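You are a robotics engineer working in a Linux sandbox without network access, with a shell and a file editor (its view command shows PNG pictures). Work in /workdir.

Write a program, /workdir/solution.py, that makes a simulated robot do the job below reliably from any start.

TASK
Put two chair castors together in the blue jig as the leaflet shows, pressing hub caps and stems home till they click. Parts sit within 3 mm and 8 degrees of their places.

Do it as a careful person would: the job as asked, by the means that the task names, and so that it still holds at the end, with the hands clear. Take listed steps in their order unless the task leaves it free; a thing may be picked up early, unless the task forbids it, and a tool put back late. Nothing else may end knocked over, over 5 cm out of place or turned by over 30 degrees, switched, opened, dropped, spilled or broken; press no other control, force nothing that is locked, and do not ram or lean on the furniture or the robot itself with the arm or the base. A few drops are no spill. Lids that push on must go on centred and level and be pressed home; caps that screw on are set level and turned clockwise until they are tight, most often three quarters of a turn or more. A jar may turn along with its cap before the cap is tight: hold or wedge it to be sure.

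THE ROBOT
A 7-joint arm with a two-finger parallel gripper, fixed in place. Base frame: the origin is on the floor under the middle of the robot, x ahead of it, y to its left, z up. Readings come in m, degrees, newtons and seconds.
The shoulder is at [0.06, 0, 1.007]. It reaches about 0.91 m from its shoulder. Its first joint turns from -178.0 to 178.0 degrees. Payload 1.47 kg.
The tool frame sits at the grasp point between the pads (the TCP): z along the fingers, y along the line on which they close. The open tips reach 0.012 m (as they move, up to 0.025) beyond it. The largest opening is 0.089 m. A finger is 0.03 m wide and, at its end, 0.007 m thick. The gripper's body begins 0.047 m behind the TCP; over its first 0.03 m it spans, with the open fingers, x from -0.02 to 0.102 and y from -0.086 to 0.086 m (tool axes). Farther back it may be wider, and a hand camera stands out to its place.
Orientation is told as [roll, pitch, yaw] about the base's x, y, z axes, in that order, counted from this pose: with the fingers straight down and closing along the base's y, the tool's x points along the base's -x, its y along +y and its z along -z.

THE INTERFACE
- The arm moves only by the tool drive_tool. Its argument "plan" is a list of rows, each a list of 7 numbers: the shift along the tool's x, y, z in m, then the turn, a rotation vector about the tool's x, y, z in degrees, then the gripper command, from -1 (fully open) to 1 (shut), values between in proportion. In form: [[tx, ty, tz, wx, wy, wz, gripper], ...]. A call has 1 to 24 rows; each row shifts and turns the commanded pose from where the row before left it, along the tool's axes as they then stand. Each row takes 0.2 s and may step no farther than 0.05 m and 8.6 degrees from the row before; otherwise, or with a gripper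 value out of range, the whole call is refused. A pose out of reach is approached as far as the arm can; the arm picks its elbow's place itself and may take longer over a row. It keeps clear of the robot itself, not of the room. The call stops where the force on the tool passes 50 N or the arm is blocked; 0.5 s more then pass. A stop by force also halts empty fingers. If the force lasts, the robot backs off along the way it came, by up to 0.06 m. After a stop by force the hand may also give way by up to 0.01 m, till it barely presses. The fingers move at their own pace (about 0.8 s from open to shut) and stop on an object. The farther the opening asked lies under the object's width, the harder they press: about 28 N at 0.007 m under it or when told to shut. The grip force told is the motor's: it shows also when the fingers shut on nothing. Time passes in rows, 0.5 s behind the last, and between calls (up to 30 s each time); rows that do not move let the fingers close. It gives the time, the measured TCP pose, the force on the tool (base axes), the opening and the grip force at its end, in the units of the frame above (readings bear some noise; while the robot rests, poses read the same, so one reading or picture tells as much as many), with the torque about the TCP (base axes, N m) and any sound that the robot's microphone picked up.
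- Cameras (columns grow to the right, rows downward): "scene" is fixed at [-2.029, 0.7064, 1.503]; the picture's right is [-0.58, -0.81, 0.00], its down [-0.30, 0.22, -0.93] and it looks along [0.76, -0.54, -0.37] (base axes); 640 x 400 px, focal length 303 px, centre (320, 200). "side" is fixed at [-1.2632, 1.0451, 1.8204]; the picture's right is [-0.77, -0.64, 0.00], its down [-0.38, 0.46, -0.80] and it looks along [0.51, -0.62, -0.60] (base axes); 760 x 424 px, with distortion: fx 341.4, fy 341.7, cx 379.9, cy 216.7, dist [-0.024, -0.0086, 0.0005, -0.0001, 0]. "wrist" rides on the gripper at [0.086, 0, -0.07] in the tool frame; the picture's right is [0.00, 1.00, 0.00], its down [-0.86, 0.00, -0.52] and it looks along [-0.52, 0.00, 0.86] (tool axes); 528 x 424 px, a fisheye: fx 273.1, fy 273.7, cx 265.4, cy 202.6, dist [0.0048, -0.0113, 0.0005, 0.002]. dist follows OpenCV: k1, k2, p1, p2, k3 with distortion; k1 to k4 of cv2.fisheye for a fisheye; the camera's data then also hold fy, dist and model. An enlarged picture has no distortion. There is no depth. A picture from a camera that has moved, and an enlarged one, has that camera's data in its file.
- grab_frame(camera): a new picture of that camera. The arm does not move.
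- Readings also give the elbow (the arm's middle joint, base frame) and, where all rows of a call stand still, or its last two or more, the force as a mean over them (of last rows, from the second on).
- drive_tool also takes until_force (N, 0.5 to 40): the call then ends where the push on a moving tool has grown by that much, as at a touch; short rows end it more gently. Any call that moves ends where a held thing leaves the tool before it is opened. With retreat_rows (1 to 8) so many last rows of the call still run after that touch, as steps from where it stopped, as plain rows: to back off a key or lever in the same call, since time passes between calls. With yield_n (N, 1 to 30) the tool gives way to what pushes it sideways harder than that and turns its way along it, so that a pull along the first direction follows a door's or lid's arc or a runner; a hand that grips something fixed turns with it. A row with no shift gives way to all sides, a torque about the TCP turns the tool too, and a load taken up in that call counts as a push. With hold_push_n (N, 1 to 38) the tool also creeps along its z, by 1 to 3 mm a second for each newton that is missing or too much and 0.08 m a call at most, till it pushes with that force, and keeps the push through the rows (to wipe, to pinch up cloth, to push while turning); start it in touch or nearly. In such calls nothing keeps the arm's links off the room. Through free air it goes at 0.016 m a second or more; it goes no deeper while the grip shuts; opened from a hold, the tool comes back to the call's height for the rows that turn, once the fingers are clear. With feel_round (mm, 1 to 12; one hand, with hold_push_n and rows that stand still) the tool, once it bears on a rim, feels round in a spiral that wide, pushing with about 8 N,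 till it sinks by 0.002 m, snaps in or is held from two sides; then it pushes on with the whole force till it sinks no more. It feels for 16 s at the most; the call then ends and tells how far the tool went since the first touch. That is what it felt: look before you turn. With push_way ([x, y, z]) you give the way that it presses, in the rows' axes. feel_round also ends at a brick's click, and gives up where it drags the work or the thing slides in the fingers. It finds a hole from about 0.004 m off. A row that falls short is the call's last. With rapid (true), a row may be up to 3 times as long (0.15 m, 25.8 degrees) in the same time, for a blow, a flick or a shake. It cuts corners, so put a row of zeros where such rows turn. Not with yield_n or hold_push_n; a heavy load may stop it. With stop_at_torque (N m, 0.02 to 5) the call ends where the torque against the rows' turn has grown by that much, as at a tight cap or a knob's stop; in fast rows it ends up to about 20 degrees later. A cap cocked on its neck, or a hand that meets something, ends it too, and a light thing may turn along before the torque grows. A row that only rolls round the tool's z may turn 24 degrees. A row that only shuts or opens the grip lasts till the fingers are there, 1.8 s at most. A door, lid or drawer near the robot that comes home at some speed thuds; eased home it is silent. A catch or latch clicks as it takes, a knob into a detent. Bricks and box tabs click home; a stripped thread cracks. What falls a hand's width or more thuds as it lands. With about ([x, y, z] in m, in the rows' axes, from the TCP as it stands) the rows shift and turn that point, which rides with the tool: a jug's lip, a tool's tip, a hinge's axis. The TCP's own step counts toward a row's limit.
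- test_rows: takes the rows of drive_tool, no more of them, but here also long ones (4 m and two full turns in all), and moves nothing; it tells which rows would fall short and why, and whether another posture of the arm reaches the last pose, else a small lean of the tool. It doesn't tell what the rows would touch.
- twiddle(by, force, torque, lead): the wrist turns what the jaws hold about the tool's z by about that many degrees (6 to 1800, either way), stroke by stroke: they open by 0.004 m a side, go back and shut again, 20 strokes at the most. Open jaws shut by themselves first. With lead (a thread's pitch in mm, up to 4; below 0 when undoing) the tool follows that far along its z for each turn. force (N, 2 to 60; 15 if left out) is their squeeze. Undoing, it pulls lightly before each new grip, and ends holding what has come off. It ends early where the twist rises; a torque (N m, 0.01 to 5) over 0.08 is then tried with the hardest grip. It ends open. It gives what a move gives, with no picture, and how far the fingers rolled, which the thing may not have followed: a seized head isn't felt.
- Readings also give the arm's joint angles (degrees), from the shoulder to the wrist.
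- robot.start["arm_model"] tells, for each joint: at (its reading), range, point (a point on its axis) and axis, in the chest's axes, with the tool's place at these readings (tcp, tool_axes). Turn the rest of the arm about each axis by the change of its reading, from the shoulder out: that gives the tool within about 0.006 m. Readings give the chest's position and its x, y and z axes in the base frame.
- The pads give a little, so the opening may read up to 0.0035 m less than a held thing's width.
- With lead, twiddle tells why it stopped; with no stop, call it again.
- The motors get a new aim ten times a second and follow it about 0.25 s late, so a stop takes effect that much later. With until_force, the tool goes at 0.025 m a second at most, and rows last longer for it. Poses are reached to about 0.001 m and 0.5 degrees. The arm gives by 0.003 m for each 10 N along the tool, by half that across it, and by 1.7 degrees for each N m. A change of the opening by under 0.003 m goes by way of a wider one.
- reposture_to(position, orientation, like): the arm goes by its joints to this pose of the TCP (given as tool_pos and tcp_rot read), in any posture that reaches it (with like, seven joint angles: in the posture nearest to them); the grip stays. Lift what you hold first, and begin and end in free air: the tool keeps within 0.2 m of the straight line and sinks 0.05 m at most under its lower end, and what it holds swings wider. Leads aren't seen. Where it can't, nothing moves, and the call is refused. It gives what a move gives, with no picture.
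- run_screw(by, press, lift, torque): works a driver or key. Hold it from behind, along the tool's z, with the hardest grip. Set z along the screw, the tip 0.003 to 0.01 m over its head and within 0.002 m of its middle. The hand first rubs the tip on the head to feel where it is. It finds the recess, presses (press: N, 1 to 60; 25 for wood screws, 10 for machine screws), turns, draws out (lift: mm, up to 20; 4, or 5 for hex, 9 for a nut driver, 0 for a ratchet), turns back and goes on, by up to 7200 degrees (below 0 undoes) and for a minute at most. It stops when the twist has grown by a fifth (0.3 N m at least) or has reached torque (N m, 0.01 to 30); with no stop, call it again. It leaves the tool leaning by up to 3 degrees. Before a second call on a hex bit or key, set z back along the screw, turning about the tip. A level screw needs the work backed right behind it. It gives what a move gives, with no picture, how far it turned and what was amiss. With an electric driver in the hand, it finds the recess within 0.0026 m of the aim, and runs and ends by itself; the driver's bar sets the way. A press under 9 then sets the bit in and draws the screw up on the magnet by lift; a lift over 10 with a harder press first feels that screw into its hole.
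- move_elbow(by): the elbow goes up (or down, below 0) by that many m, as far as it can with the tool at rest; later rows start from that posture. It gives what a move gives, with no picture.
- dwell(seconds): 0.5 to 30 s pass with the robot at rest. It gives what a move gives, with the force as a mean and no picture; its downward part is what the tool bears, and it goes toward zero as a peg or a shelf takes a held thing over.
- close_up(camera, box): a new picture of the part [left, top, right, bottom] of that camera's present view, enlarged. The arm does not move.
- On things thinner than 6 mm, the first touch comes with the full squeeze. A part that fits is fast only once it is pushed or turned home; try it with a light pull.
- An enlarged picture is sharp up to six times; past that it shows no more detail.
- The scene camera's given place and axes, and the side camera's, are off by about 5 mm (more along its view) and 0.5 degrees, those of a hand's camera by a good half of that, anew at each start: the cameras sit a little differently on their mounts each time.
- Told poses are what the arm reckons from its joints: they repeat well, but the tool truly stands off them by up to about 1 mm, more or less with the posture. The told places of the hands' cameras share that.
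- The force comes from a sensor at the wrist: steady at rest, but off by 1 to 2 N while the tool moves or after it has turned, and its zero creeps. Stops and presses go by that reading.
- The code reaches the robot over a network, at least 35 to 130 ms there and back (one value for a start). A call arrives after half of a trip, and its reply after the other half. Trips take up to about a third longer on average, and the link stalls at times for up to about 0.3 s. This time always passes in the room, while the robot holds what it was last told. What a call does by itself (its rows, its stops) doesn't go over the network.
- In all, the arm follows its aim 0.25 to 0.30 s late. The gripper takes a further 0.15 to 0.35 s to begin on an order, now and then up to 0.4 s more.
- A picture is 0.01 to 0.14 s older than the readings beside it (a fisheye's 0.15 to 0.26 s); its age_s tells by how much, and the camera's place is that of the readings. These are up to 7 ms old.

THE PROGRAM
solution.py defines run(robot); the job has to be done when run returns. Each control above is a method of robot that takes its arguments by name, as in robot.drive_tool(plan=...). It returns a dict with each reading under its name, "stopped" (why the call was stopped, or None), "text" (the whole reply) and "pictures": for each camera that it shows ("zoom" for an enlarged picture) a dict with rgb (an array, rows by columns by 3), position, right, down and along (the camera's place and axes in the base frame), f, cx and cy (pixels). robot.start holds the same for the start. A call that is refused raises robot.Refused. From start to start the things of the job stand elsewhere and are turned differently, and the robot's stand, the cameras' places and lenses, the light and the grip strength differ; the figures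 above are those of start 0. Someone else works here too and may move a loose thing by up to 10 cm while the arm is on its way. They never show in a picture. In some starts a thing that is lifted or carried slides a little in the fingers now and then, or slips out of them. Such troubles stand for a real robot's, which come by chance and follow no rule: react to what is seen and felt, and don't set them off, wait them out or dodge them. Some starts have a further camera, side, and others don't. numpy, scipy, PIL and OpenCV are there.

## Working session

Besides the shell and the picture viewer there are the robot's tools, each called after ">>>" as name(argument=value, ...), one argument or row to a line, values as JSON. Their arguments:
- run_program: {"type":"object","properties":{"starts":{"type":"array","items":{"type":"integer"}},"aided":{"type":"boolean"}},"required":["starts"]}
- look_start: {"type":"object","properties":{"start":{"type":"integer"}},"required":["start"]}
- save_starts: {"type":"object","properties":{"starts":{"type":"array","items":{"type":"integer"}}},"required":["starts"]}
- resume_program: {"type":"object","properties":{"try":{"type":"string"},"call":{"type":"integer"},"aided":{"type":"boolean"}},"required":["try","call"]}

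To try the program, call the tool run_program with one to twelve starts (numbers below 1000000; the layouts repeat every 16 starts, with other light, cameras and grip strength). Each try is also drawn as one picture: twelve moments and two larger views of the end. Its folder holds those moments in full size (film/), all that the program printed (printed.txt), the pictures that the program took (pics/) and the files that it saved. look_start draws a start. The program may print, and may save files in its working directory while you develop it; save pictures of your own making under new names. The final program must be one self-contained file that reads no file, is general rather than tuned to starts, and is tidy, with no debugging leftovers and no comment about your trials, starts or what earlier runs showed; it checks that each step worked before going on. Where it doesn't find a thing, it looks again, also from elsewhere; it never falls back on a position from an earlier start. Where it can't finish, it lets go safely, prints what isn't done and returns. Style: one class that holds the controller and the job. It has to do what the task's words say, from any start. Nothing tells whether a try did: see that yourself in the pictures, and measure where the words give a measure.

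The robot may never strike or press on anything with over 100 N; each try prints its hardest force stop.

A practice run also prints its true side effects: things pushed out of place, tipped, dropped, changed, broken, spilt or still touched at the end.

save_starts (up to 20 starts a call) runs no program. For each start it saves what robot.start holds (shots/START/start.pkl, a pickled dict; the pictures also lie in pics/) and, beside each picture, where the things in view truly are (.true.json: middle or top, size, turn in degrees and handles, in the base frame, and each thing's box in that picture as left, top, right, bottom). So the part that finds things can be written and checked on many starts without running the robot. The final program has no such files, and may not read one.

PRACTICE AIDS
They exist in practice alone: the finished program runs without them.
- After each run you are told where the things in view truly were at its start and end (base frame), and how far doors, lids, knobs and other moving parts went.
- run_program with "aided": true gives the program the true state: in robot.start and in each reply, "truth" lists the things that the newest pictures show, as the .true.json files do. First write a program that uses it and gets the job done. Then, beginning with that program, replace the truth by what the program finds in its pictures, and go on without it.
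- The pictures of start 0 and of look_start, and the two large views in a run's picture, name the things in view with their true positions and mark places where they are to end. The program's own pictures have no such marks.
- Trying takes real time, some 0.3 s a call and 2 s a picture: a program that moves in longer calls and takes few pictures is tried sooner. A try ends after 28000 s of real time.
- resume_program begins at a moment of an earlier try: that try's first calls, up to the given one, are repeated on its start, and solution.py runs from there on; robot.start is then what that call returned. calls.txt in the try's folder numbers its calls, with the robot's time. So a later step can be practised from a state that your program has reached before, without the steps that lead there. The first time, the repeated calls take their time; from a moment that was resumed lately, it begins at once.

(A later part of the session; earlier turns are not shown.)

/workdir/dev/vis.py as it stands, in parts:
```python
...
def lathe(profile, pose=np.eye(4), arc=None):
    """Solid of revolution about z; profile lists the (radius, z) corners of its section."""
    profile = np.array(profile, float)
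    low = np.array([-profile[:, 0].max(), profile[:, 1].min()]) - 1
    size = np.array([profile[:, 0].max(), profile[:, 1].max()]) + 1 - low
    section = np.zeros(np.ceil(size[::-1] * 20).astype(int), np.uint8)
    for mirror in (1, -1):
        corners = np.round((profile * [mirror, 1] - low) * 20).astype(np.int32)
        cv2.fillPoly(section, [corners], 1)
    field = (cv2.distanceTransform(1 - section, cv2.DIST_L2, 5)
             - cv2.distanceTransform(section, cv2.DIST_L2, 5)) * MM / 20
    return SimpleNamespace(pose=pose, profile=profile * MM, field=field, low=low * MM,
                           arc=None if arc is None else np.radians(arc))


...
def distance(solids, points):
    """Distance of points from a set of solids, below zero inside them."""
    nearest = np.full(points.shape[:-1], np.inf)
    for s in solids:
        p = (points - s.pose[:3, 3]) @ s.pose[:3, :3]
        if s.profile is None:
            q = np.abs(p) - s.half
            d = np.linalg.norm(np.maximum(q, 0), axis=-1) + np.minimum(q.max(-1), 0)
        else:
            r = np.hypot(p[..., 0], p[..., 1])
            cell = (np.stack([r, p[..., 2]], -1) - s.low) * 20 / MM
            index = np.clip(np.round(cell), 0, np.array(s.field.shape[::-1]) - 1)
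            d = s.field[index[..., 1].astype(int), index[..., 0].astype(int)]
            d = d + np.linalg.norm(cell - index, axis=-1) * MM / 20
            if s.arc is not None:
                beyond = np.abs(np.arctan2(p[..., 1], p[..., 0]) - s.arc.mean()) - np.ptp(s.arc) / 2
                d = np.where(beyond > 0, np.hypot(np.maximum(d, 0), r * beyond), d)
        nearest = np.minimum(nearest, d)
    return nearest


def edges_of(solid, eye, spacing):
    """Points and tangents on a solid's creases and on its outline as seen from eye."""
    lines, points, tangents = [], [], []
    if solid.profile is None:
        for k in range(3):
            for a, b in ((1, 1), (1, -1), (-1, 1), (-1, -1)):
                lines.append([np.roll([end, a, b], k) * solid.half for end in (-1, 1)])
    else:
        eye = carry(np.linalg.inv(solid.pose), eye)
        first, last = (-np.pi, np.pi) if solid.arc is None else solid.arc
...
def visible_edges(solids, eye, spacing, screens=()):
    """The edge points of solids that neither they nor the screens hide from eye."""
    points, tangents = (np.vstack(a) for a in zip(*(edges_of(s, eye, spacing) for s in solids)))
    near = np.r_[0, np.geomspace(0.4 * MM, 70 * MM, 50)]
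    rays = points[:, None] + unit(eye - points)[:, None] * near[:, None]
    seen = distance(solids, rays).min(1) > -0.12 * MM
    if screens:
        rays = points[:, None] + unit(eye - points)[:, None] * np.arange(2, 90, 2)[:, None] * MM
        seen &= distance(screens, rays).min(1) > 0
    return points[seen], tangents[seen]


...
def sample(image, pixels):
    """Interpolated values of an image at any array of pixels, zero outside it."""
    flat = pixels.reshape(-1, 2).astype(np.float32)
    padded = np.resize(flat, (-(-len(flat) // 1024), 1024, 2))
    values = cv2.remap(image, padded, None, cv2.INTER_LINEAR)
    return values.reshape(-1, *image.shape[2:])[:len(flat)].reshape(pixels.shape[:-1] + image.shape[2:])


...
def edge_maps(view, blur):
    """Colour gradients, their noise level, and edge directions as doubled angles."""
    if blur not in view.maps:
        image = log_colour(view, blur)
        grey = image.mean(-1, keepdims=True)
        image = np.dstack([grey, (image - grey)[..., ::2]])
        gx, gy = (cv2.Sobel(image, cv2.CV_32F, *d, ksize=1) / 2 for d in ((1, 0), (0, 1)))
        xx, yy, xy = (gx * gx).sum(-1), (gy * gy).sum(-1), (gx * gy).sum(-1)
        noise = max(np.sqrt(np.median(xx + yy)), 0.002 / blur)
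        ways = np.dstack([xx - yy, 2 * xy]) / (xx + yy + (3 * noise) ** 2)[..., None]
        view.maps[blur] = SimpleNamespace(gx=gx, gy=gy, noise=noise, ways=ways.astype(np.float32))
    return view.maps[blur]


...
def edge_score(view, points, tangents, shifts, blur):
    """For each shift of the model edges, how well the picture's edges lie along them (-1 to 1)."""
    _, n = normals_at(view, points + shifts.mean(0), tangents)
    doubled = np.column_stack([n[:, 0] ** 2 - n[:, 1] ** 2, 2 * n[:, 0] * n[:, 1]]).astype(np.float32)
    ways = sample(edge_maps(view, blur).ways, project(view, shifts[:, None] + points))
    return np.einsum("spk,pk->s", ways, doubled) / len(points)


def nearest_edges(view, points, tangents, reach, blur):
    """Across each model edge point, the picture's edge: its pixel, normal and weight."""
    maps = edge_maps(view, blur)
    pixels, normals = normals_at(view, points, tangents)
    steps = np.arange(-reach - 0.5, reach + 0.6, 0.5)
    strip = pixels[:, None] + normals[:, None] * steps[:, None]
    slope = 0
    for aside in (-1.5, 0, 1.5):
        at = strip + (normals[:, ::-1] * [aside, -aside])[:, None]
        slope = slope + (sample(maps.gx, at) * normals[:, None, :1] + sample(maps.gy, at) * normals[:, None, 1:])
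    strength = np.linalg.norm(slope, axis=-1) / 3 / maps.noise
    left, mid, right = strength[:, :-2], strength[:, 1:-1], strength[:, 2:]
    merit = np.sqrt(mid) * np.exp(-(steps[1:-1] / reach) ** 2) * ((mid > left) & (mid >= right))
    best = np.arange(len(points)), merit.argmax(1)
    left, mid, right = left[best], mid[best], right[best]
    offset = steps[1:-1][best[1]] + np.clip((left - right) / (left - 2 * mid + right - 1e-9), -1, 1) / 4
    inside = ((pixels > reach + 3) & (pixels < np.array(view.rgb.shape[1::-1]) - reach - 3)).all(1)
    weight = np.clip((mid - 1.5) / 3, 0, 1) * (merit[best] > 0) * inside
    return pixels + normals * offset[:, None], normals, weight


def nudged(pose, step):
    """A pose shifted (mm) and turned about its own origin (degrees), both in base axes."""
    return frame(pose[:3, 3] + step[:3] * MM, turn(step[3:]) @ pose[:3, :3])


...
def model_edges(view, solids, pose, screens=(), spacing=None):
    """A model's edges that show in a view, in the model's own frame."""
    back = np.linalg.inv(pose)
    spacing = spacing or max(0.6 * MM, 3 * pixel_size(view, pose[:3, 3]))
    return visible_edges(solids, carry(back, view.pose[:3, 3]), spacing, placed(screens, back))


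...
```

View /tmp/a.png

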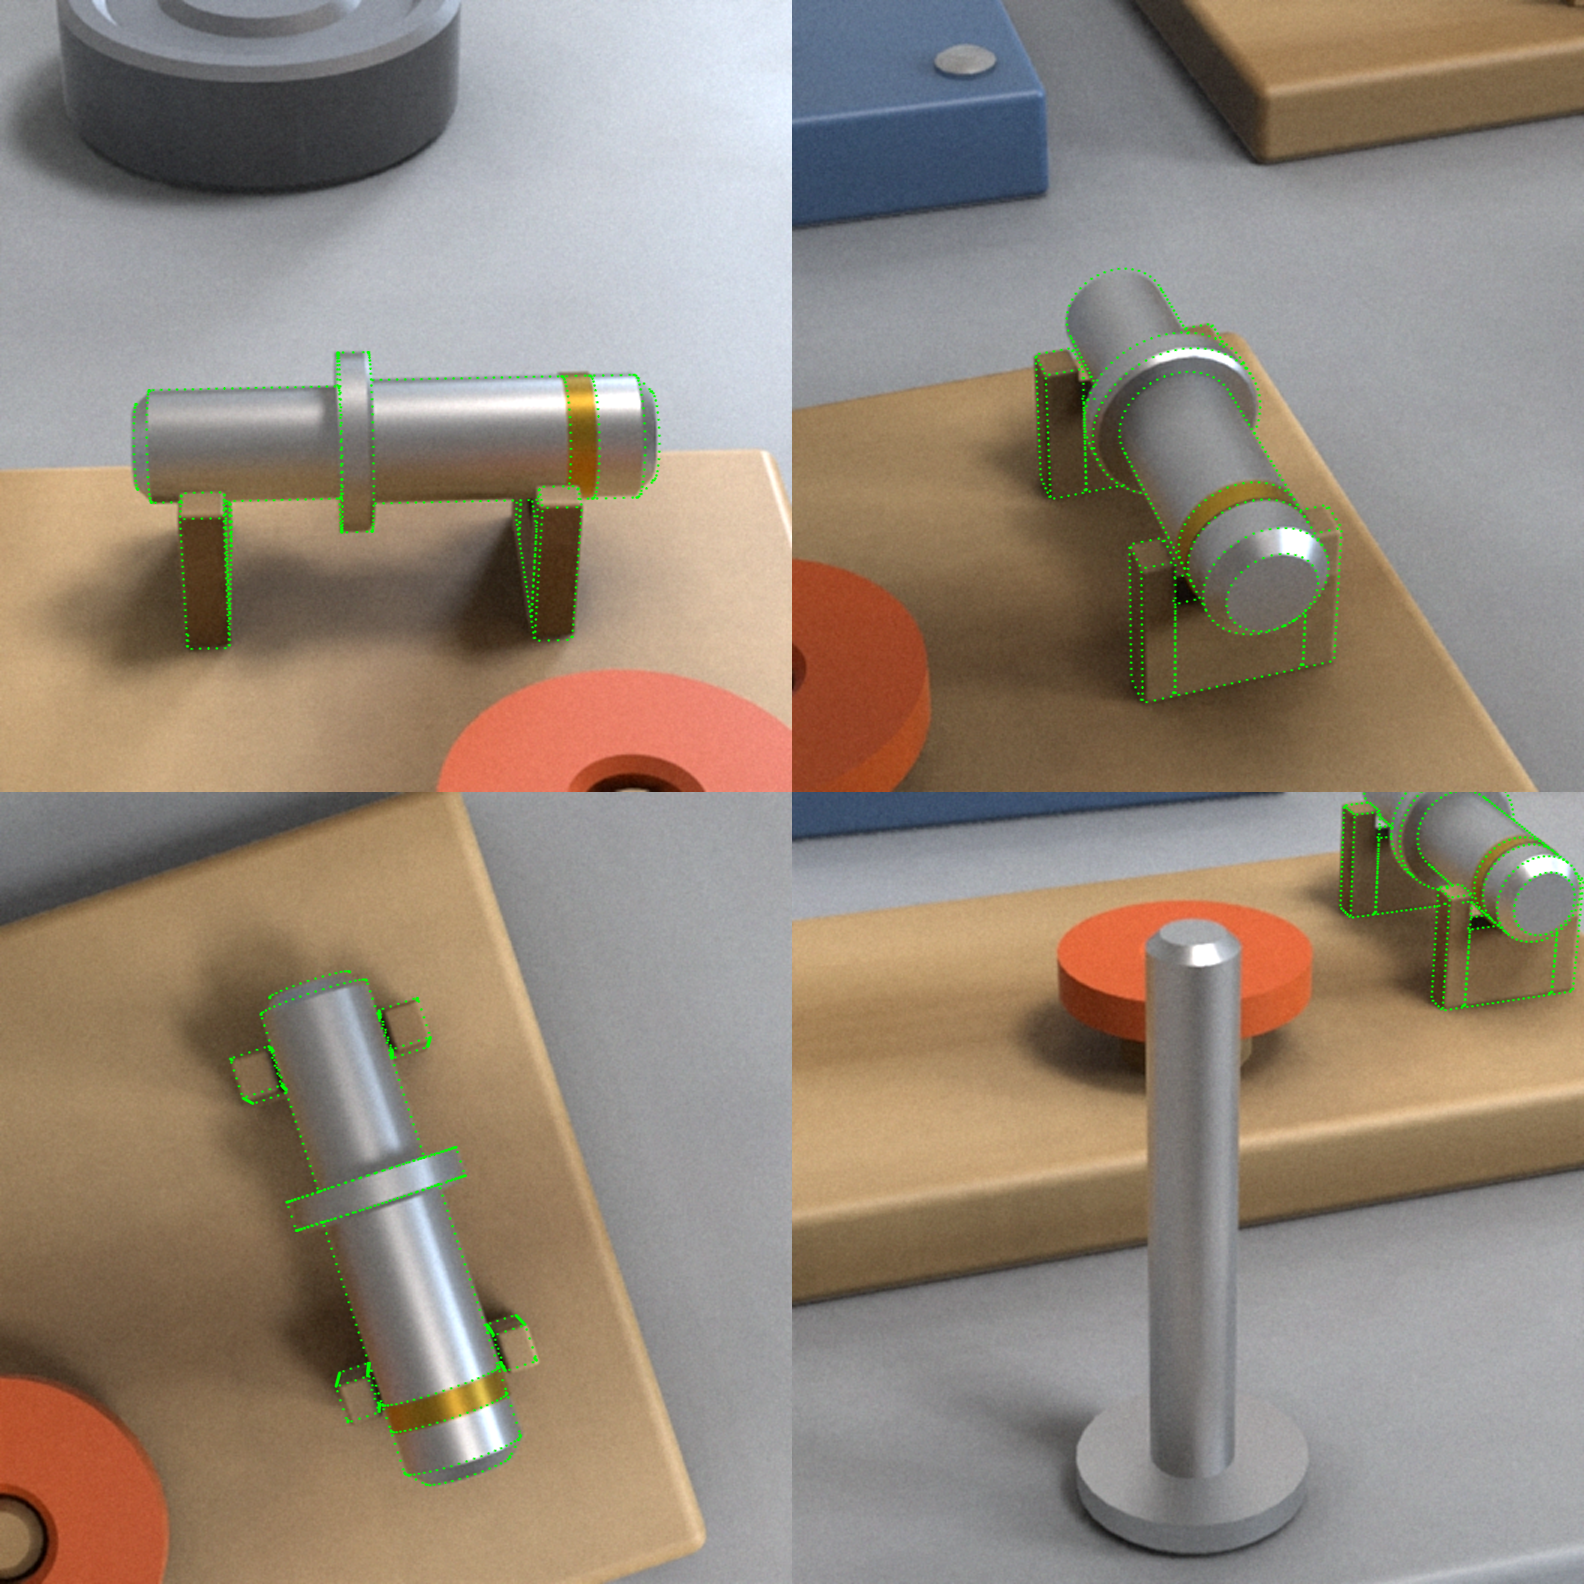

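```bash
cd /workdir; python - <<'E'
import pickle,json,numpy as np,collections
N=collections.Counter()
for s in range(16):
    for c in ('wrist','side','scene'):
        try: t=json.load(open(f'shots/{s}/pics/000_{c}.true.json'))
        except: continue
        for x in t['things']: N[x['name']]+=1
print(N)
log=pickle.load(open('runs/006_start0/log.pkl','rb'))
e=log[5]; print({k:v for k,v in e['pic'].items() if k!='rgb'}); print(e['st'])
d=pickle.load(open('shots/0/start.pkl','rb')); print({k:v for k,v in d['pictures']['wrist'].items() if k!='rgb'})
for s in range(32):
    d=pickle.load(open(f'shots/{s}/start.pkl','rb')); w=d['pictures']['wrist']; print(s,d['tool_pos'],w['f'],w['cx'],w['cy'],w['rgb'].shape,list(d['pictures']))
E
cat runs/006_start0/calls.txt | head -20
```

```text
Counter({'grey castor wheel': 192, 'castor axle': 96, 'castor body': 96, 'brake disc': 96, 'castor stem': 96, 'hub cap': 90, 'castor parts board': 33, 'body rest': 24, 'stylus box': 12, 'phone': 9, 'display tablet': 6, 'battery': 3, 'cable box': 3})
{'position': array([0.3653, 0.6522, 0.9565]), 'right': array([ 9.397e-01,  3.418e-01, -1.000e-04]), 'down': array([ 0.2926, -0.8042,  0.5175]), 'along': array([ 0.1767, -0.4864, -0.8557]), 'f': 1311.6, 'cx': 278.5, 'cy': 1283.4, 'age_s': 0.208}
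{'stopped': None, 'text': 't: 10.2\ntool_pos: [0.3953, 0.5704, 0.886]\ntcp_rot: [0.0, 0.0, -70.1]\nwrist_force: [-0.9, -2.1, -0.1]\nmean force: [-0.84, -2.11, -0.01]\ntorque: [0.34, -0.17, 0.01]\nfinger_gap: 0.0887\ngrasp_force: 0.2\njoint angles: [74.5, 45.4, -24.4, 67.8, 18.2, 70.4, -59.4]\nelbow: [0.145, 0.228, 1.1789]\nchest position: [-0.0003, -0.0, 1.007]\nchest axes: [[1.0, 0.0, 0.0], [0.0, 1.0, 0.0], [0.0, 0.0, 1.0]]', 't': 10.2, 'tool_pos': [0.3953, 0.5704, 0.886], 'tcp_rot': [0.0, 0.0, -70.1], 'wrist_force': [-0.9, -2.1, -0.1], 'mean force': [-0.84, -2.11, -0.01], 'torque': [0.34, -0.17, 0.01], 'finger_gap': 0.0887, 'grasp_force': 0.2, 'joint angles': [74.5, 45.4, -24.4, 67.8, 18.2, 70.4, -59.4], 'elbow': [0.145, 0.228, 1.1789], 'chest position': [-0.0003, -0.0, 1.007], 'chest axes': [[1.0, 0.0, 0.0], [0.0, 1.0, 0.0], [0.0, 0.0, 1.0]]}
{'position': array([-0.0326,  0.4264,  1.1356]), 'right': array([-0.0011,  1.    , -0.0017]), 'down': array([0.8557, 0.0019, 0.5176]), 'along': array([ 5.176e-01, -8.000e-04, -8.557e-01]), 'f': 273.1, 'cx': 265.4, 'cy': 202.6, 'fy': 273.7, 'dist': array([ 0.0048, -0.0113,  0.0005,  0.002 ]), 'model': 'fisheye', 'age_s': 0.202}
0 [0.0542, 0.4255, 1.0653] 273.1 265.4 202.6 (424, 528, 3) ['scene', 'wrist', 'side']
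1 [0.3008, 0.3485, 1.0333] 273.1 265.4 202.6 (424, 528, 3) ['scene', 'wrist', 'side']
2 [0.2675, 0.4401, 1.0145] 273.1 265.4 202.6 (424, 528, 3) ['scene', 'wrist', 'side']
3 [0.256, 0.4137, 1.0599] 273.1 265.4 202.6 (424, 528, 3) ['scene', 'wrist', 'side']
4 [0.1392, 0.4697, 1.0285] 273.1 265.4 202.6 (424, 528, 3) ['scene', 'wrist', 'side']
5 [0.2555, 0.2897, 1.025] 273.1 265.4 202.6 (424, 528, 3) ['scene', 'wrist', 'side']
6 [0.3659, 0.3626, 1.09] 273.1 265.4 202.6 (424, 528, 3) ['scene', 'wrist', 'side']
7 [-0.0392, 0.3588, 1.0586] 273.1 265.4 202.6 (424, 528, 3) ['scene', 'wrist', 'side']
8 [0.3364, 0.1574, 1.0884] 273.1 265.4 202.6 (424, 528, 3) ['scene', 'wrist', 'side']
9 [0.3725, 0.1287, 1.0961] 273.1 265.4 202.6 (424, 528, 3) ['scene', 'wrist', 'side']
10 [0.1589, 0.3851, 1.0459] 273.1 265.4 202.6 (424, 528, 3) ['scene', 'wrist', 'side']
11 [-0.1003, 0.5, 1.034] 273.1 265.4 202.6 (424, 528, 3) ['scene', 'wrist', 'side']
12 [-0.0116, 0.4791, 1.0506] 273.1 265.4 202.6 (424, 528, 3) ['scene', 'wrist', 'side']
13 [0.2059, 0.4317, 1.0865] 273.1 265.4 202.6 (424, 528, 3) ['scene', 'wrist', 'side']
14 [0.4345, 0.2973, 1.0] 273.1 265.4 202.6 (424, 528, 3) ['scene', 'wrist', 'side']
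15 [0.1432, 0.3691, 1.0702] 273.1 265.4 202.6 (424, 528, 3) ['scene', 'wrist', 'side']
16 [0.0505, 0.4669, 1.0111] 273.1 265.4 202.6 (424, 528, 3) ['scene', 'wrist', 'side']
17 [0.046, 0.4676, 1.0901] 273.1 265.4 202.6 (424, 528, 3) ['scene', 'wrist', 'side']
18 [0.2456, 0.3784, 0.9939] 273.1 265.4 202.6 (424, 528, 3) ['scene', 'wrist', 'side']
19 [-0.0046, 0.4102, 0.9972] 273.1 265.4 202.6 (424, 528, 3) ['scene', 'wrist', 'side']
20 [0.0119, 0.4561, 1.0556] 273.1 265.4 202.6 (424, 528, 3) ['scene', 'wrist', 'side']
21 [0.4191, 0.2663, 1.0813] 273.1 265.4 202.6 (424, 528, 3) ['scene', 'wrist', 'side']
22 [0.3599, 0.1183, 1.0614] 273.1 265.4 202.6 (424, 528, 3) ['scene', 'wrist', 'side']
23 [-0.0016, 0.4958, 1.0675] 273.1 265.4 202.6 (424, 528, 3) ['scene', 'wrist', 'side']
24 [0.0028, 0.5117, 1.0277] 273.1 265.4 202.6 (424, 528, 3) ['scene', 'wrist', 'side']
25 [0.1911, 0.4666, 1.0059] 273.1 265.4 202.6 (424, 528, 3) ['scene', 'wrist', 'side']
26 [0.3856, 0.3128, 0.9992] 273.1 265.4 202.6 (424, 528, 3) ['scene', 'wrist', 'side']
27 [0.1164, 0.3965, 1.0687] 273.1 265.4 202.6 (424, 528, 3) ['scene', 'wrist', 'side']
28 [0.1911, 0.3703, 1.0069] 273.1 265.4 202.6 (424, 528, 3) ['scene', 'wrist', 'side']
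29 [0.4749, 0.2442, 1.0083] 273.1 265.4 202.6 (424, 528, 3) ['scene', 'wrist', 'side']
30 [0.3711, 0.2762, 1.0699] 273.1 265.4 202.6 (424, 528, 3) ['scene', 'wrist', 'side']
31 [-0.0655, 0.3768, 1.0142] 273.1 265.4 202.6 (424, 528, 3) ['scene', 'wrist', 'side']
1 3.4 s drive_tool
2 4.8 s drive_tool
3 6.1 s dwell
4 6.2 s close_up
5 6.2 s close_up
6 6.3 s close_up
7 6.4 s close_up
8 8.8 s drive_tool
9 10.2 s dwell
10 10.2 s close_up
11 10.3 s close_up
12 10.3 s close_up
13 10.4 s close_up
14 13.6 s drive_tool
15 15.0 s dwell
16 15.1 s close_up
17 15.1 s close_up
18 15.2 s close_up
19 15.3 s close_up
20 17.7 s drive_tool
```

```bash
mkdir -p /workdir/src; cd /workdir/src; cat > a_lib.py <<'E'
"""Puts two twin-wheel chair castors together in the blue jig.

Everything is found with the wrist camera, by fitting the edges of simple solid models to
enlarged pictures. Poses are 4x4 matrices in the base frame, lengths are in metres except
in the model tables, and angles are in degrees.
"""
from types import SimpleNamespace

import cv2
import numpy as np
from numpy.linalg import inv, norm
from scipy.spatial.transform import Rotation

MM = 0.001
X, Y, Z = np.eye(3)
DOWN = np.diag([-1.0, 1.0, -1.0])  # the tool's axes at roll, pitch and yaw zero


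# ---------------------------------------------------------------- frames

def turn(vector):
    return Rotation.from_rotvec(np.asarray(vector, float), degrees=True).as_matrix()


def rotation_vector(axes):
    return Rotation.from_matrix(axes).as_rotvec(degrees=True)


def frame(origin=(0, 0, 0), axes=np.eye(3)):
    pose = np.eye(4)
    pose[:3, :3], pose[:3, 3] = axes, origin
    return pose


def shift(x=0.0, y=0.0, z=0.0):
    """A plain shift, given in mm."""
    return frame(np.array([x, y, z]) * MM)


def spin(axis, angle):
    return frame(axes=turn(axis * angle))


def carry(pose, points):
    return np.asarray(points) @ pose[:3, :3].T + pose[:3, 3]


def nudged(pose, step):
    """A pose shifted (mm) and turned about its own origin (degrees), both in base axes."""
    return frame(pose[:3, 3] + step[:3] * MM, turn(step[3:]) @ pose[:3, :3])


def unit(vectors):
    return vectors / (norm(vectors, axis=-1, keepdims=True) + 1e-12)


def angle_between(a, b):
    return np.degrees(np.arccos(np.clip(unit(a) @ unit(b), -1, 1)))


def heading(vector):
    return np.degrees(np.arctan2(vector[1], vector[0]))


def tool_frame(position, angles):
    return frame(position, Rotation.from_euler("xyz", angles, degrees=True).as_matrix() @ DOWN)


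def grid(reach, step, axes=(X, Y)):
    """Offsets on a square grid that reaches so far along two axes."""
    ticks = np.arange(-np.ceil(reach / step), np.ceil(reach / step) + 1) * step
    return (ticks[:, None, None] * axes[0] + ticks[:, None] * axes[1]).reshape(-1, 3)


# ---------------------------------------------------------------- solids (sizes in mm)

def box(low, high):
    low, high = np.array(low) * MM, np.array(high) * MM
    return SimpleNamespace(pose=frame((low + high) / 2), half=np.abs(high - low) / 2, profile=None)


def lathe(profile, pose=np.eye(4), arc=None):
    """Solid of revolution about z; profile lists the (radius, z) corners of its section."""
    profile = np.array(profile, float)
    low = np.array([-profile[:, 0].max(), profile[:, 1].min()]) - 1
    size = np.array([profile[:, 0].max(), profile[:, 1].max()]) + 1 - low
    section = np.zeros(np.ceil(size[::-1] * 20).astype(int), np.uint8)
    for mirror in (1, -1):
        corners = np.round((profile * [mirror, 1] - low) * 20).astype(np.int32)
        cv2.fillPoly(section, [corners], 1)
    field = (cv2.distanceTransform(1 - section, cv2.DIST_L2, 5)
             - cv2.distanceTransform(section, cv2.DIST_L2, 5)) * MM / 20
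    return SimpleNamespace(pose=pose, profile=profile * MM, field=field, low=low * MM,
                           arc=None if arc is None else np.radians(arc))


def ring(radius, pose):
    """A bare circle, for a rim or a seam that shows in pictures."""
    return lathe([(0, 0), (radius, 0), (0, 0.01)], pose)


def placed(solids, pose):
    return [SimpleNamespace(**{**vars(s), "pose": pose @ s.pose}) for s in solids]


def distance(solids, points):
    """Distance of points from a set of solids, below zero inside them."""
    nearest = np.full(points.shape[:-1], np.inf)
    for s in solids:
        p = (points - s.pose[:3, 3]) @ s.pose[:3, :3]
        if s.profile is None:
            q = np.abs(p) - s.half
            d = norm(np.maximum(q, 0), axis=-1) + np.minimum(q.max(-1), 0)
        else:
            r = np.hypot(p[..., 0], p[..., 1])
            cell = (np.stack([r, p[..., 2]], -1) - s.low) * 20 / MM
            index = np.clip(np.round(cell), 0, np.array(s.field.shape[::-1]) - 1)
            d = s.field[index[..., 1].astype(int), index[..., 0].astype(int)]
            d = d + norm(cell - index, axis=-1) * MM / 20
            if s.arc is not None:
                beyond = np.abs(np.arctan2(p[..., 1], p[..., 0]) - s.arc.mean()) - np.ptp(s.arc) / 2
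                d = np.where(beyond > 0, np.hypot(np.maximum(d, 0), r * beyond), d)
        nearest = np.minimum(nearest, d)
    return nearest


def edges_of(solid, eye, spacing):
    """Points and tangents on a solid's creases and on its outline as seen from eye."""
    lines, points, tangents = [], [], []
    if solid.profile is None:
        for k in range(3):
            for a, b in ((1, 1), (1, -1), (-1, 1), (-1, -1)):
                lines.append([np.roll([end, a, b], k) * solid.half for end in (-1, 1)])
    else:
        eye = carry(inv(solid.pose), eye)
        first, last = (-np.pi, np.pi) if solid.arc is None else solid.arc
        for (r, z), (r2, z2) in zip(solid.profile, np.roll(solid.profile, -1, 0)):
            if r > 0:
                n = max(8, int(r * (last - first) / spacing))
                a = first + (np.arange(n) + 0.5) / n * (last - first)
                points.append(np.column_stack([r * np.cos(a), r * np.sin(a), np.full(n, z)]))
                tangents.append(np.column_stack([-np.sin(a), np.cos(a), np.zeros(n)]))
            if min(r, r2) > 0 and abs(z2 - z) > 2 * spacing:
                angles = [] if solid.arc is None else list(solid.arc)
                ratio = (r + (eye[2] - z) * (r2 - r) / (z2 - z)) / (np.hypot(*eye[:2]) + 1e-9)
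                if abs(ratio) < 1 and z2 > z:
                    both = np.arctan2(eye[1], eye[0]) + np.array([-1, 1]) * np.arccos(ratio)
                    angles += [a for a in (both + np.pi) % (2 * np.pi) - np.pi if first <= a <= last]
                lines += [[np.array([q * np.cos(a), q * np.sin(a), h]) for q, h in ((r, z), (r2, z2))]
                          for a in angles]
    for a, b in lines:
        n = int(norm(b - a) / spacing)
        points.append(a + (b - a) * ((np.arange(n) + 0.5) / max(n, 1))[:, None])
        tangents.append(np.tile(unit(b - a), (n, 1)))
    return carry(solid.pose, np.vstack(points)), np.vstack(tangents) @ solid.pose[:3, :3].T


def visible_edges(solids, eye, spacing, screens=()):
    """The edge points of solids that neither they nor the screens hide from eye."""
    points, tangents = (np.vstack(a) for a in zip(*(edges_of(s, eye, spacing) for s in solids)))
    for blockers, steps, depth in ((solids, np.r_[0, np.geomspace(0.4, 70, 40)], -0.12),
                                   (screens, np.arange(1, 90, 2), 0)):
        rays = points[:, None] + unit(eye - points)[:, None] * steps[:, None] * MM
        seen = distance(blockers, rays).min(1, initial=np.inf) > depth * MM
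        points, tangents = points[seen], tangents[seen]
    return points, tangents


# ---------------------------------------------------------------- pictures

def make_view(picture, pose):
    """A picture with its lens and its camera's pose (x right, y down, z along the view)."""
    return SimpleNamespace(
        rgb=picture.get("rgb"), pose=pose, maps={},
        focal=np.array([picture["f"], picture.get("fy", picture["f"])]),
        centre=np.array([picture["cx"], picture["cy"]]) - 0.5,
        fisheye=picture["dist"] if picture.get("model") == "fisheye" else None)


def project(view, points):
    p = (np.asarray(points) - view.pose[:3, 3]) @ view.pose[:3, :3]
    if view.fisheye is None:
        return p[..., :2] / np.maximum(p[..., 2:], 1e-3) * view.focal + view.centre
    r = np.hypot(p[..., 0], p[..., 1]) + 1e-12
    angle = np.arctan2(r, p[..., 2])
    bent = angle * np.polyval([*view.fisheye[::-1], 1], angle ** 2)
    return p[..., :2] * (bent / r)[..., None] * view.focal + view.centre


def in_picture(view, pixels, margin=0):
    return ((pixels > margin) & (pixels < np.array(view.rgb.shape[1::-1]) - 1 - margin)).all(-1)


def pixel_size(view, point):
    return (point - view.pose[:3, 3]) @ view.pose[:3, 2] / view.focal[0]


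def sample(image, pixels):
    """Interpolated values of an image at any array of pixels, zero outside it."""
    flat = pixels.reshape(-1, 2).astype(np.float32)
    padded = np.zeros((len(flat) // 1024 + 1, 1024, 2), np.float32)
    padded.reshape(-1, 2)[:len(flat)] = flat
    values = cv2.remap(image, padded, None, cv2.INTER_LINEAR)
    return values.reshape(-1, *image.shape[2:])[:len(flat)].reshape(pixels.shape[:-1] + image.shape[2:])


def log_colour(view, blur):
    """Brightness, redness and blueness of each pixel, on a log scale."""
    image = np.log(cv2.GaussianBlur(view.rgb.astype(np.float32), (0, 0), blur) + 12)
    grey = image.mean(-1, keepdims=True)
    return np.dstack([grey, (image - grey)[..., ::2]])


def edge_maps(view, blur):
    """Colour gradients, their noise level, and edge directions as doubled angles."""
    if blur not in view.maps:
        image = log_colour(view, blur)
        gx, gy = (cv2.Sobel(image, cv2.CV_32F, *d, ksize=1) / 2 for d in ((1, 0), (0, 1)))
        xx, yy, xy = (gx * gx).sum(-1), (gy * gy).sum(-1), (gx * gy).sum(-1)
        noise = max(np.sqrt(np.median(xx + yy)), 0.002 / blur)
        ways = np.dstack([xx - yy, 2 * xy]) / (xx + yy + (3 * noise) ** 2)[..., None]
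        view.maps[blur] = SimpleNamespace(gx=gx, gy=gy, noise=noise, ways=ways.astype(np.float32))
    return view.maps[blur]


def normals_at(view, points, tangents):
    pixels = project(view, points)
    along = unit(project(view, points + tangents * 0.1 * MM) - pixels)
    return pixels, np.stack([-along[..., 1], along[..., 0]], -1)


def edge_score(view, points, tangents, shifts, blur):
    """For each shift of the model edges, how well the picture's edges lie along them (-1 to 1)."""
    _, n = normals_at(view, points + shifts.mean(0), tangents)
    doubled = np.column_stack([n[:, 0] ** 2 - n[:, 1] ** 2, 2 * n[:, 0] * n[:, 1]]).astype(np.float32)
    ways = sample(edge_maps(view, blur).ways, project(view, shifts[:, None] + points))
    return np.einsum("spk,pk->s", ways, doubled) / max(len(points), 1)


def nearest_edges(view, points, tangents, reach):
    """Across each model edge point, the picture's edge: its pixel, normal and weight."""
    maps = edge_maps(view, 1.0)
    pixels, normals = normals_at(view, points, tangents)
    steps = np.arange(-reach - 0.5, reach + 0.6, 0.5)
    strip = pixels[:, None] + normals[:, None] * steps[:, None]
    slope = 0
    for aside in (-1.5, 0, 1.5):
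        at = strip + (normals[:, ::-1] * [aside, -aside])[:, None]
        slope = slope + sample(maps.gx, at) * normals[:, None, :1] + sample(maps.gy, at) * normals[:, None, 1:]
    strength = norm(slope, axis=-1) / 3 / maps.noise
    left, mid, right = strength[:, :-2], strength[:, 1:-1], strength[:, 2:]
    merit = np.sqrt(mid) * np.exp(-(steps[1:-1] / reach) ** 2) * ((mid > left) & (mid >= right))
    best = np.arange(len(points)), merit.argmax(1)
    left, mid, right = left[best], mid[best], right[best]
    offset = steps[1:-1][best[1]] + np.clip((left - right) / (left - 2 * mid + right - 1e-9), -1, 1) / 4
    weight = np.clip((mid - 1.5) / 3, 0, 1) * (merit[best] > 0) * in_picture(view, pixels, reach + 3)
    return pixels + normals * offset[:, None], normals, weight


def model_edges(view, solids, pose, screens=(), spacing=None):
    """A model's edges that show in a view, in the model's own frame."""
    back = inv(pose)
    spacing = spacing or max(0.6 * MM, 4 * pixel_size(view, pose[:3, 3]))
    points, tangents = visible_edges(solids, carry(back, view.pose[:3, 3]), spacing, placed(screens, back))
    shown = in_picture(view, project(view, carry(pose, points)))
    return points[shown], tangents[shown]


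def search(view, solids, poses, reach, screens=(), axes=(X, Y)):
    """The best match of a model, at one of several poses shifted up to reach along two axes."""
    size = pixel_size(view, poses[0][:3, 3])
    step = max(size * 1.5, reach / 20)
    blur = round(max(1.0, 0.7 * step / size), 1)
    shifts, best = grid(reach, step, axes), (-np.inf, None)
    for pose in poses:
        points, tangents = model_edges(view, solids, pose, screens, max(1.5 * MM, 5 * size))
        scores = edge_score(view, carry(pose, points), tangents @ pose[:3, :3].T, shifts, blur)
        if scores.max() > best[0]:
            best = (scores.max(), frame(shifts[scores.argmax()]) @ pose)
    return best[1]


def fit_edges(terms, slack, reaches=(6, 4, 2.5, 2), step=None):
    """Fits models to pictures. A term is (view, solids, screens, place), where place turns the
    unknowns into the model's pose; slack tells how far each unknown may be from zero.

    Returns the unknowns and, for each term, the share of its edges that the picture bears out."""
    slack = np.maximum(np.array(slack, float), 1e-3)
    step = np.zeros(len(slack)) if step is None else step
    edges = [model_edges(view, solids, place(step), screens) for view, solids, screens, place in terms]

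    def misses(step):
        return [((project(view, carry(place(step), points)) - pixels) * normals).sum(1)
                for (view, _, _, place), (points, _), (pixels, normals, _) in zip(terms, edges, found)]

    for reach in reaches:
        found = [nearest_edges(view, carry(place(step), points), tangents @ place(step)[:3, :3].T, reach)
                 for (view, _, _, place), (points, tangents) in zip(terms, edges)]
        weight = np.concatenate([f[2] for f in found])
        miss = np.concatenate(misses(step))
        slopes = np.column_stack([(np.concatenate(misses(step + d)) - miss) / 0.01
                                  for d in np.eye(len(step)) * 0.01])
        for _ in range(5):
            w = 0.1 * weight / (1 + (miss / (0.3 * reach)) ** 2) ** 2
            change = -np.linalg.solve(slopes.T * w @ slopes + np.diag(slack ** -2),
                                      slopes.T @ (w * miss) + step / slack ** 2)
            step, miss = step + change, miss + slopes @ change
    return step, [np.sum(f[2] * (np.abs(m) < 1.2)) / max(len(m), 30) for f, m in zip(found, misses(step))]


def refine(view, solids, pose, slack, screens=(), reaches=(6, 4, 2.5, 2)):
    """A model's pose fitted to one picture, and how well it fits (0 to 1)."""
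    step, (quality,) = fit_edges([(view, solids, screens, lambda s: nudged(pose, s))], slack, reaches)
    return nudged(pose, step), quality


E
cat > b_models.py <<'E'
# ---------------------------------------------------------------- the hand

def finger_tip(gap):
    """How far the finger tips stand beyond the TCP at an opening (both in mm)."""
    return np.sqrt(55 ** 2 - (gap / 2 - 9) ** 2) - 30


def pad_face(gap, side):
    end = finger_tip(gap) - 1.45
    return [box((-14.6, side * gap / 2, end - 37.25), (14.6, side * (gap / 2 + 0.01), end))]


def fingers(gap):
    tip = finger_tip(gap)
    return [box((-half, side * gap / 2, tip - top), (half, side * (gap / 2 + thick), tip - end))
            for side in (-1, 1)
            for half, thick, end, top in ((15, 7, 0, 12), (16, 12, 12, 36), (17, 22, 36, 75))]


PALM = [box((-20, -86, -77), (102, 86, -47)), box((-50, -60, -260), (105, 60, -77))]


# ---------------------------------------------------------------- the jig and the parts
# The jig's origin is the middle of its top; x runs along it and y from the posts to the backstops.

JIG_HEIGHT = 16
STATIONS = [shift(-70, 10), shift(50, 10)]
STATION = [box((-12, 28.5, 0), (11, 39.8, 36)), box((2, -55.5, 0), (7.5, -48, 25)),
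           box((30, -55.5, 0), (35.5, -48, 25)), ring(11.9, np.eye(4))]
JIG = [box((-121.6, -60, -JIG_HEIGHT), (121.6, 60, 0)),
       *[ring(4, shift(x, y, 1.3)) for x in (-113, 113) for y in (-51, 51)],
       *[solid for station in STATIONS for solid in placed(STATION, station)]]

ALONG_Y = spin(X, -90)
SOCKET = shift(19.1, 0, 5.5) @ ALONG_Y
AXLE = [lathe([(0, 0), (10.2, 0), (11, 0.8), (11, 4), (4, 4), (4, 56.6), (2.8, 57.8), (0, 57.8)])]
WHEEL = [lathe([(4.25, 0), (26, 0), (27.5, 1.5), (27.5, 16.5), (26, 18), (23, 18), (21, 16), (14, 16),
                (12, 18), (5.3, 18), (4.25, 17)])]
BODY = [lathe([(4.25, 0), (21, 0), (21, 5.8), (5.2, 5.8), (4.25, 4.8)]),
        lathe([(29, -8), (32.1, -8), (32.1, 18.8), (29, 18.8)], arc=(-40, 40)),
        lathe([(6.8, -57.8), (10.4, -57.8), (10.4, -30), (7.7, -27.2), (0, -27.2), (0, -38),
               (5.25, -38), (5.25, -56.4)], SOCKET),
        box((8.9, -28, 0.3), (28.9, 0, 5.5))]
DISC = [lathe([(4.25, 0), (15, 0), (15, 5), (5.3, 5), (4.25, 4)])]
CAP = [lathe([(0, 0), (11, 0), (11, 10.4), (9.5, 12), (0, 12)])]
STEM = [lathe([(0, -28), (4, -28), (5.55, -26.4), (5.55, -22.5), (5.55, -19.9), (5.55, -2.7), (8.1, -2.7),
               (8.1, 0), (5, 0), (5, 16.7), (3.8, 17.9), (0, 17.9)])]


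E
cat > c_job0.py <<'E'
class Stuck(Exception):
    """A step that could not be done."""


class CastorJob:
    def __init__(self, robot):
        self.robot = robot
        self.note(robot.start)
        self.command = -1.0
        self.lens = robot.start["pictures"]["wrist"]
        told = np.column_stack([self.lens[k] for k in ("right", "down", "along")])
        self.mount = inv(self.tool) @ frame(self.lens["position"], Rotation.from_matrix(told).as_matrix())
        model = robot.start["arm_model"]
        joints, hand_axis = np.array(model["point"]), np.array(model["axis"][6])
        chest = frame(robot.start["chest position"], np.array(robot.start["chest axes"]).T)
        self.shoulder = carry(chest, joints[1])
        self.arm_length = norm(joints[3] - joints[1]) + norm(joints[4] - joints[3])
        hand = np.array(model["tcp"]) - joints[4]
        self.hand_length, self.wrist_offset = hand @ hand_axis, norm(np.cross(hand, hand_axis))

    # ------------------------------------------------------------ arm

    def note(self, reply):
        self.reply = reply
        self.tool = tool_frame(reply["tool_pos"], reply["tcp_rot"])
        self.gap = reply["finger_gap"] / MM
        return reply

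    def spare_reach(self, pose):
        """How much farther the arm could stretch with the tool at this pose."""
        wrist = pose[:3, 3] - pose[:3, 2] * self.hand_length - self.shoulder
        along = wrist @ pose[:3, 2]
        return self.arm_length - np.hypot(along, norm(wrist - along * pose[:3, 2]) - self.wrist_offset)

    def coordinates(self, pose):
        """Position and angles of a tool pose, the yaw unwound as the last joint needs it."""
        angles = Rotation.from_matrix(pose[:3, :3] @ DOWN).as_euler("xyz", degrees=True)
        outward = heading(pose[:3, 3] - self.shoulder)
        angles[2] = outward - (outward - angles[2]) % 360
        return np.r_[pose[:3, 3], angles]

    def move(self, goal, speed=0.2, settle=0, **options):
        """Drives the tool straight to a pose, easing in and out."""
        start, end = self.coordinates(self.tool), self.coordinates(goal)
        need = max(norm(end[:3] - start[:3]) / (speed * 0.2), np.abs(end[3:] - start[3:]).sum() / 8)
        count = int(np.ceil(need)) + (2 if need > 1 else 0)
        paces = np.minimum(np.minimum(np.arange(count), np.arange(count)[::-1]) + 1, 3)
        while count and need * paces.max() > paces.sum():
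            paces = np.insert(paces, len(paces) // 2, paces.max())
        rows, last = [], self.tool
        for share in np.r_[np.cumsum(paces) / paces.sum(), np.ones(settle)]:
            pose = tool_frame(*np.split(start + share * (end - start), 2))
            step, last = inv(last) @ pose, pose
            rows.append([*map(float, step[:3, 3]), *map(float, rotation_vector(step[:3, :3])), self.command])
        for first in range(0, len(rows), 24):
            if self.note(self.robot.drive_tool(plan=rows[first:first + 24], **options))["stopped"]:
                break
        return self.reply

    # ------------------------------------------------------------ camera

    def wide_view(self):
        return make_view(self.note(self.robot.grab_frame(camera="wrist"))["pictures"]["wrist"],
                         self.tool @ self.mount)

    def zoom(self, point, radius):
        """An enlarged picture of what lies within radius of a point."""
        lens = make_view(self.lens, self.tool @ self.mount)
        size = np.array(lens.rgb.shape[1::-1])
        half = np.clip(lens.focal[0] * np.arctan(radius / norm(point - lens.pose[:3, 3])),
                       size[0] / 12, size[1] / 2)
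        middle = np.clip(project(lens, point), half, size - half)
        reply = self.robot.close_up(camera="wrist", box=[int(x) for x in (*(middle - half), *(middle + half))])
        return make_view(self.note(reply)["pictures"]["zoom"], self.tool @ self.mount)

    def vantage(self, point, distance, yaw, above_middle=18):
        """A tool pose from which the camera sees a point clear of the fingers, leaning if it must."""
        sight = self.mount[:3, :3] @ turn(X * above_middle) @ Z
        for lean in range(0, 60, 5):
            axes = turn(Z * yaw) @ turn(Y * lean) @ DOWN
            pose = frame(point - axes @ (sight * distance + self.mount[:3, 3]), axes)
            if self.spare_reach(pose) > 0.025:
                break
        return pose

    def sight_jig(self, view):
        """The largest blue patch in a wide view, taken as the jig: its pose and how whole it looks."""
        colour = log_colour(view, 1.0)
        blueness = colour[..., 2] - colour[..., 1]
        blue = (blueness > np.median(blueness[-30:, 200:330]) + 0.27).astype(np.float32)
        rays = grid(1.6, 0.008) - Z
        side = int(np.sqrt(len(rays)))
        seen = sample(blue, project(view, view.pose[:3, 3] + rays)) > 0.5
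        seen &= rays @ view.pose[:3, 2] > 0.45 * norm(rays, axis=1)
        mask = cv2.morphologyEx(seen.reshape(side, side).astype(np.uint8), cv2.MORPH_OPEN, np.ones((7, 7)))
        count, labels, stats, _ = cv2.connectedComponentsWithStats(mask)
        if count < 2:
            return None, 0
        patch = rays[labels.ravel() == 1 + stats[1:, cv2.CC_STAT_AREA].argmax(), :2]
        middle, sides, yaw = cv2.minAreaRect(patch.astype(np.float32))
        length, width = max(sides) + 0.008, min(sides) + 0.008
        yaw += 90 * (sides[1] > sides[0])
        model = 2 * JIG[0].half
        origin = view.pose[:3, 3] + np.r_[middle, -1] * model[0] / length
        pose = frame(origin, turn(Z * yaw))
        if pose[:3, 1] @ (origin - self.shoulder) < 0:
            pose = pose @ spin(Z, 180)
        shape = width / length * model[0] / model[1]
        return pose, len(patch) * 0.008 ** 2 / (length * width) * min(shape, 1 / shape)
E
cat > /tmp/t.py <<'E'
import sys; sys.path.insert(0,'/workdir/dev')
from tools import *
exec(''.join(open('/workdir/src/'+f).read() for f in('a_lib.py','b_models.py','c_job0.py')))
for s in range(32):
    d=pickle.load(open(f'/workdir/shots/{s}/start.pkl','rb'))
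    j=CastorJob(SimpleNamespace(start=d))
    t=time.time();P,q=j.sight_jig(make_view(j.lens,j.tool@j.mount))
    print(s,np.array([P[:3,3]@U,P[:3,3]@V,P[2,3]])*1000,'%.0f %.2f'%(heading(P[:3,0]),q),'%.2f'%(time.time()-t))
print(j.arm_length,j.hand_length,j.wrist_offset,j.shoulder, j.vantage(np.array([.2,.8,.73]),0.3,-135))
E
python /tmp/t.py
```

```text
0 [-125.23  703.56  746.23] -45 0.45 0.03
1 [-22.77 601.2  746.26] -45 0.68 0.03
2 [-171.76  602.1   747.28] -45 0.74 0.03
3 [-172.84  703.29  747.56] -45 0.63 0.03
4 [-72.08 549.44 753.04] -45 0.72 0.03
5 [-170.44  657.87  746.74] -45 0.58 0.03
6 [-119.27  702.82  744.47] -45 0.73 0.03
7 [-13.06 771.96 682.89] -45 0.48 0.03
8 [-63.29 707.52 750.46] -45 0.54 0.03
9 [-112.84  598.9   758.66] -45 0.66 0.03
10 [-70.36 657.56 747.  ] -45 0.60 0.03
11 [-177.42  606.46  752.9 ] -45 0.52 0.03
12 [-85.73 641.57 757.83] -45 0.56 0.03
13 [-71.06 598.02 752.79] -45 0.74 0.03
14 [-145.29  575.41  756.09] -74 0.60 0.03
15 [-121.11  688.32  750.93] -45 0.59 0.03
16 [-128.83  689.38  754.73] -44 0.64 0.03
17 [-35.4  592.   767.57] -45 0.66 0.03
18 [-168.92  604.91  744.15] -45 0.66 0.03
19 [-32.3  887.7  576.68] -90 0.45 0.03
20 [-74.13 547.58 750.24] -45 0.66 0.03
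21 [-167.7   650.68  754.75] -45 0.73 0.03
22 [-109.2   694.94  755.74] -45 0.55 0.03
23 [-81.86 698.49 752.02] -45 0.56 0.03
24 [-85.79 681.14 736.  ] -90 0.49 0.03
25 [-125.21  601.35  748.95] -45 0.69 0.03
26 [-65.48 655.49 749.55] -45 0.66 0.03
27 [-173.03  602.2   745.87] -45 0.67 0.03
28 [-69.15 657.74 749.85] -45 0.55 0.03
29 [-61.54 602.84 751.15] -45 0.75 0.03
30 [-168.81  548.03  751.03] -45 0.80 0.03
31 [ 132.6  1176.72  360.59] -90 0.41 0.03
0.6487469886001536 0.24683523000000002 0.07607389784062403 [ 0.06 -0.    1.01] [[ 0.66  0.71  0.24  0.13]
 [ 0.66 -0.71  0.24  0.73]
 [ 0.34  0.   -0.94  0.93]
 [ 0.    0.    0.    1.  ]]
```

```bash
cd /workdir; cat > /tmp/t.py <<'E'
import sys; sys.path.insert(0,'/workdir/dev')
from tools import *
exec(''.join(open('/workdir/src/'+f).read() for f in('a_lib.py','b_models.py','c_job0.py')))
ims=[]
for s in (0,7,14,19,24,31):
    d=pickle.load(open(f'/workdir/shots/{s}/start.pkl','rb'))
    j=CastorJob(SimpleNamespace(start=d)); view=make_view(j.lens,j.tool@j.mount)
    c=log_colour(view,1.0); b=c[...,2]-c[...,1]; b-=np.median(b[-30:,200:330])
    ims+=[view.rgb,cv2.applyColorMap(np.clip(b*255/0.8,0,255).astype(np.uint8),cv2.COLORMAP_JET)[...,::-1]]
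grid_=__import__('tools').grid; grid_(ims,4,size=400)
E
python /tmp/t.py
```

```text
(no output)
```

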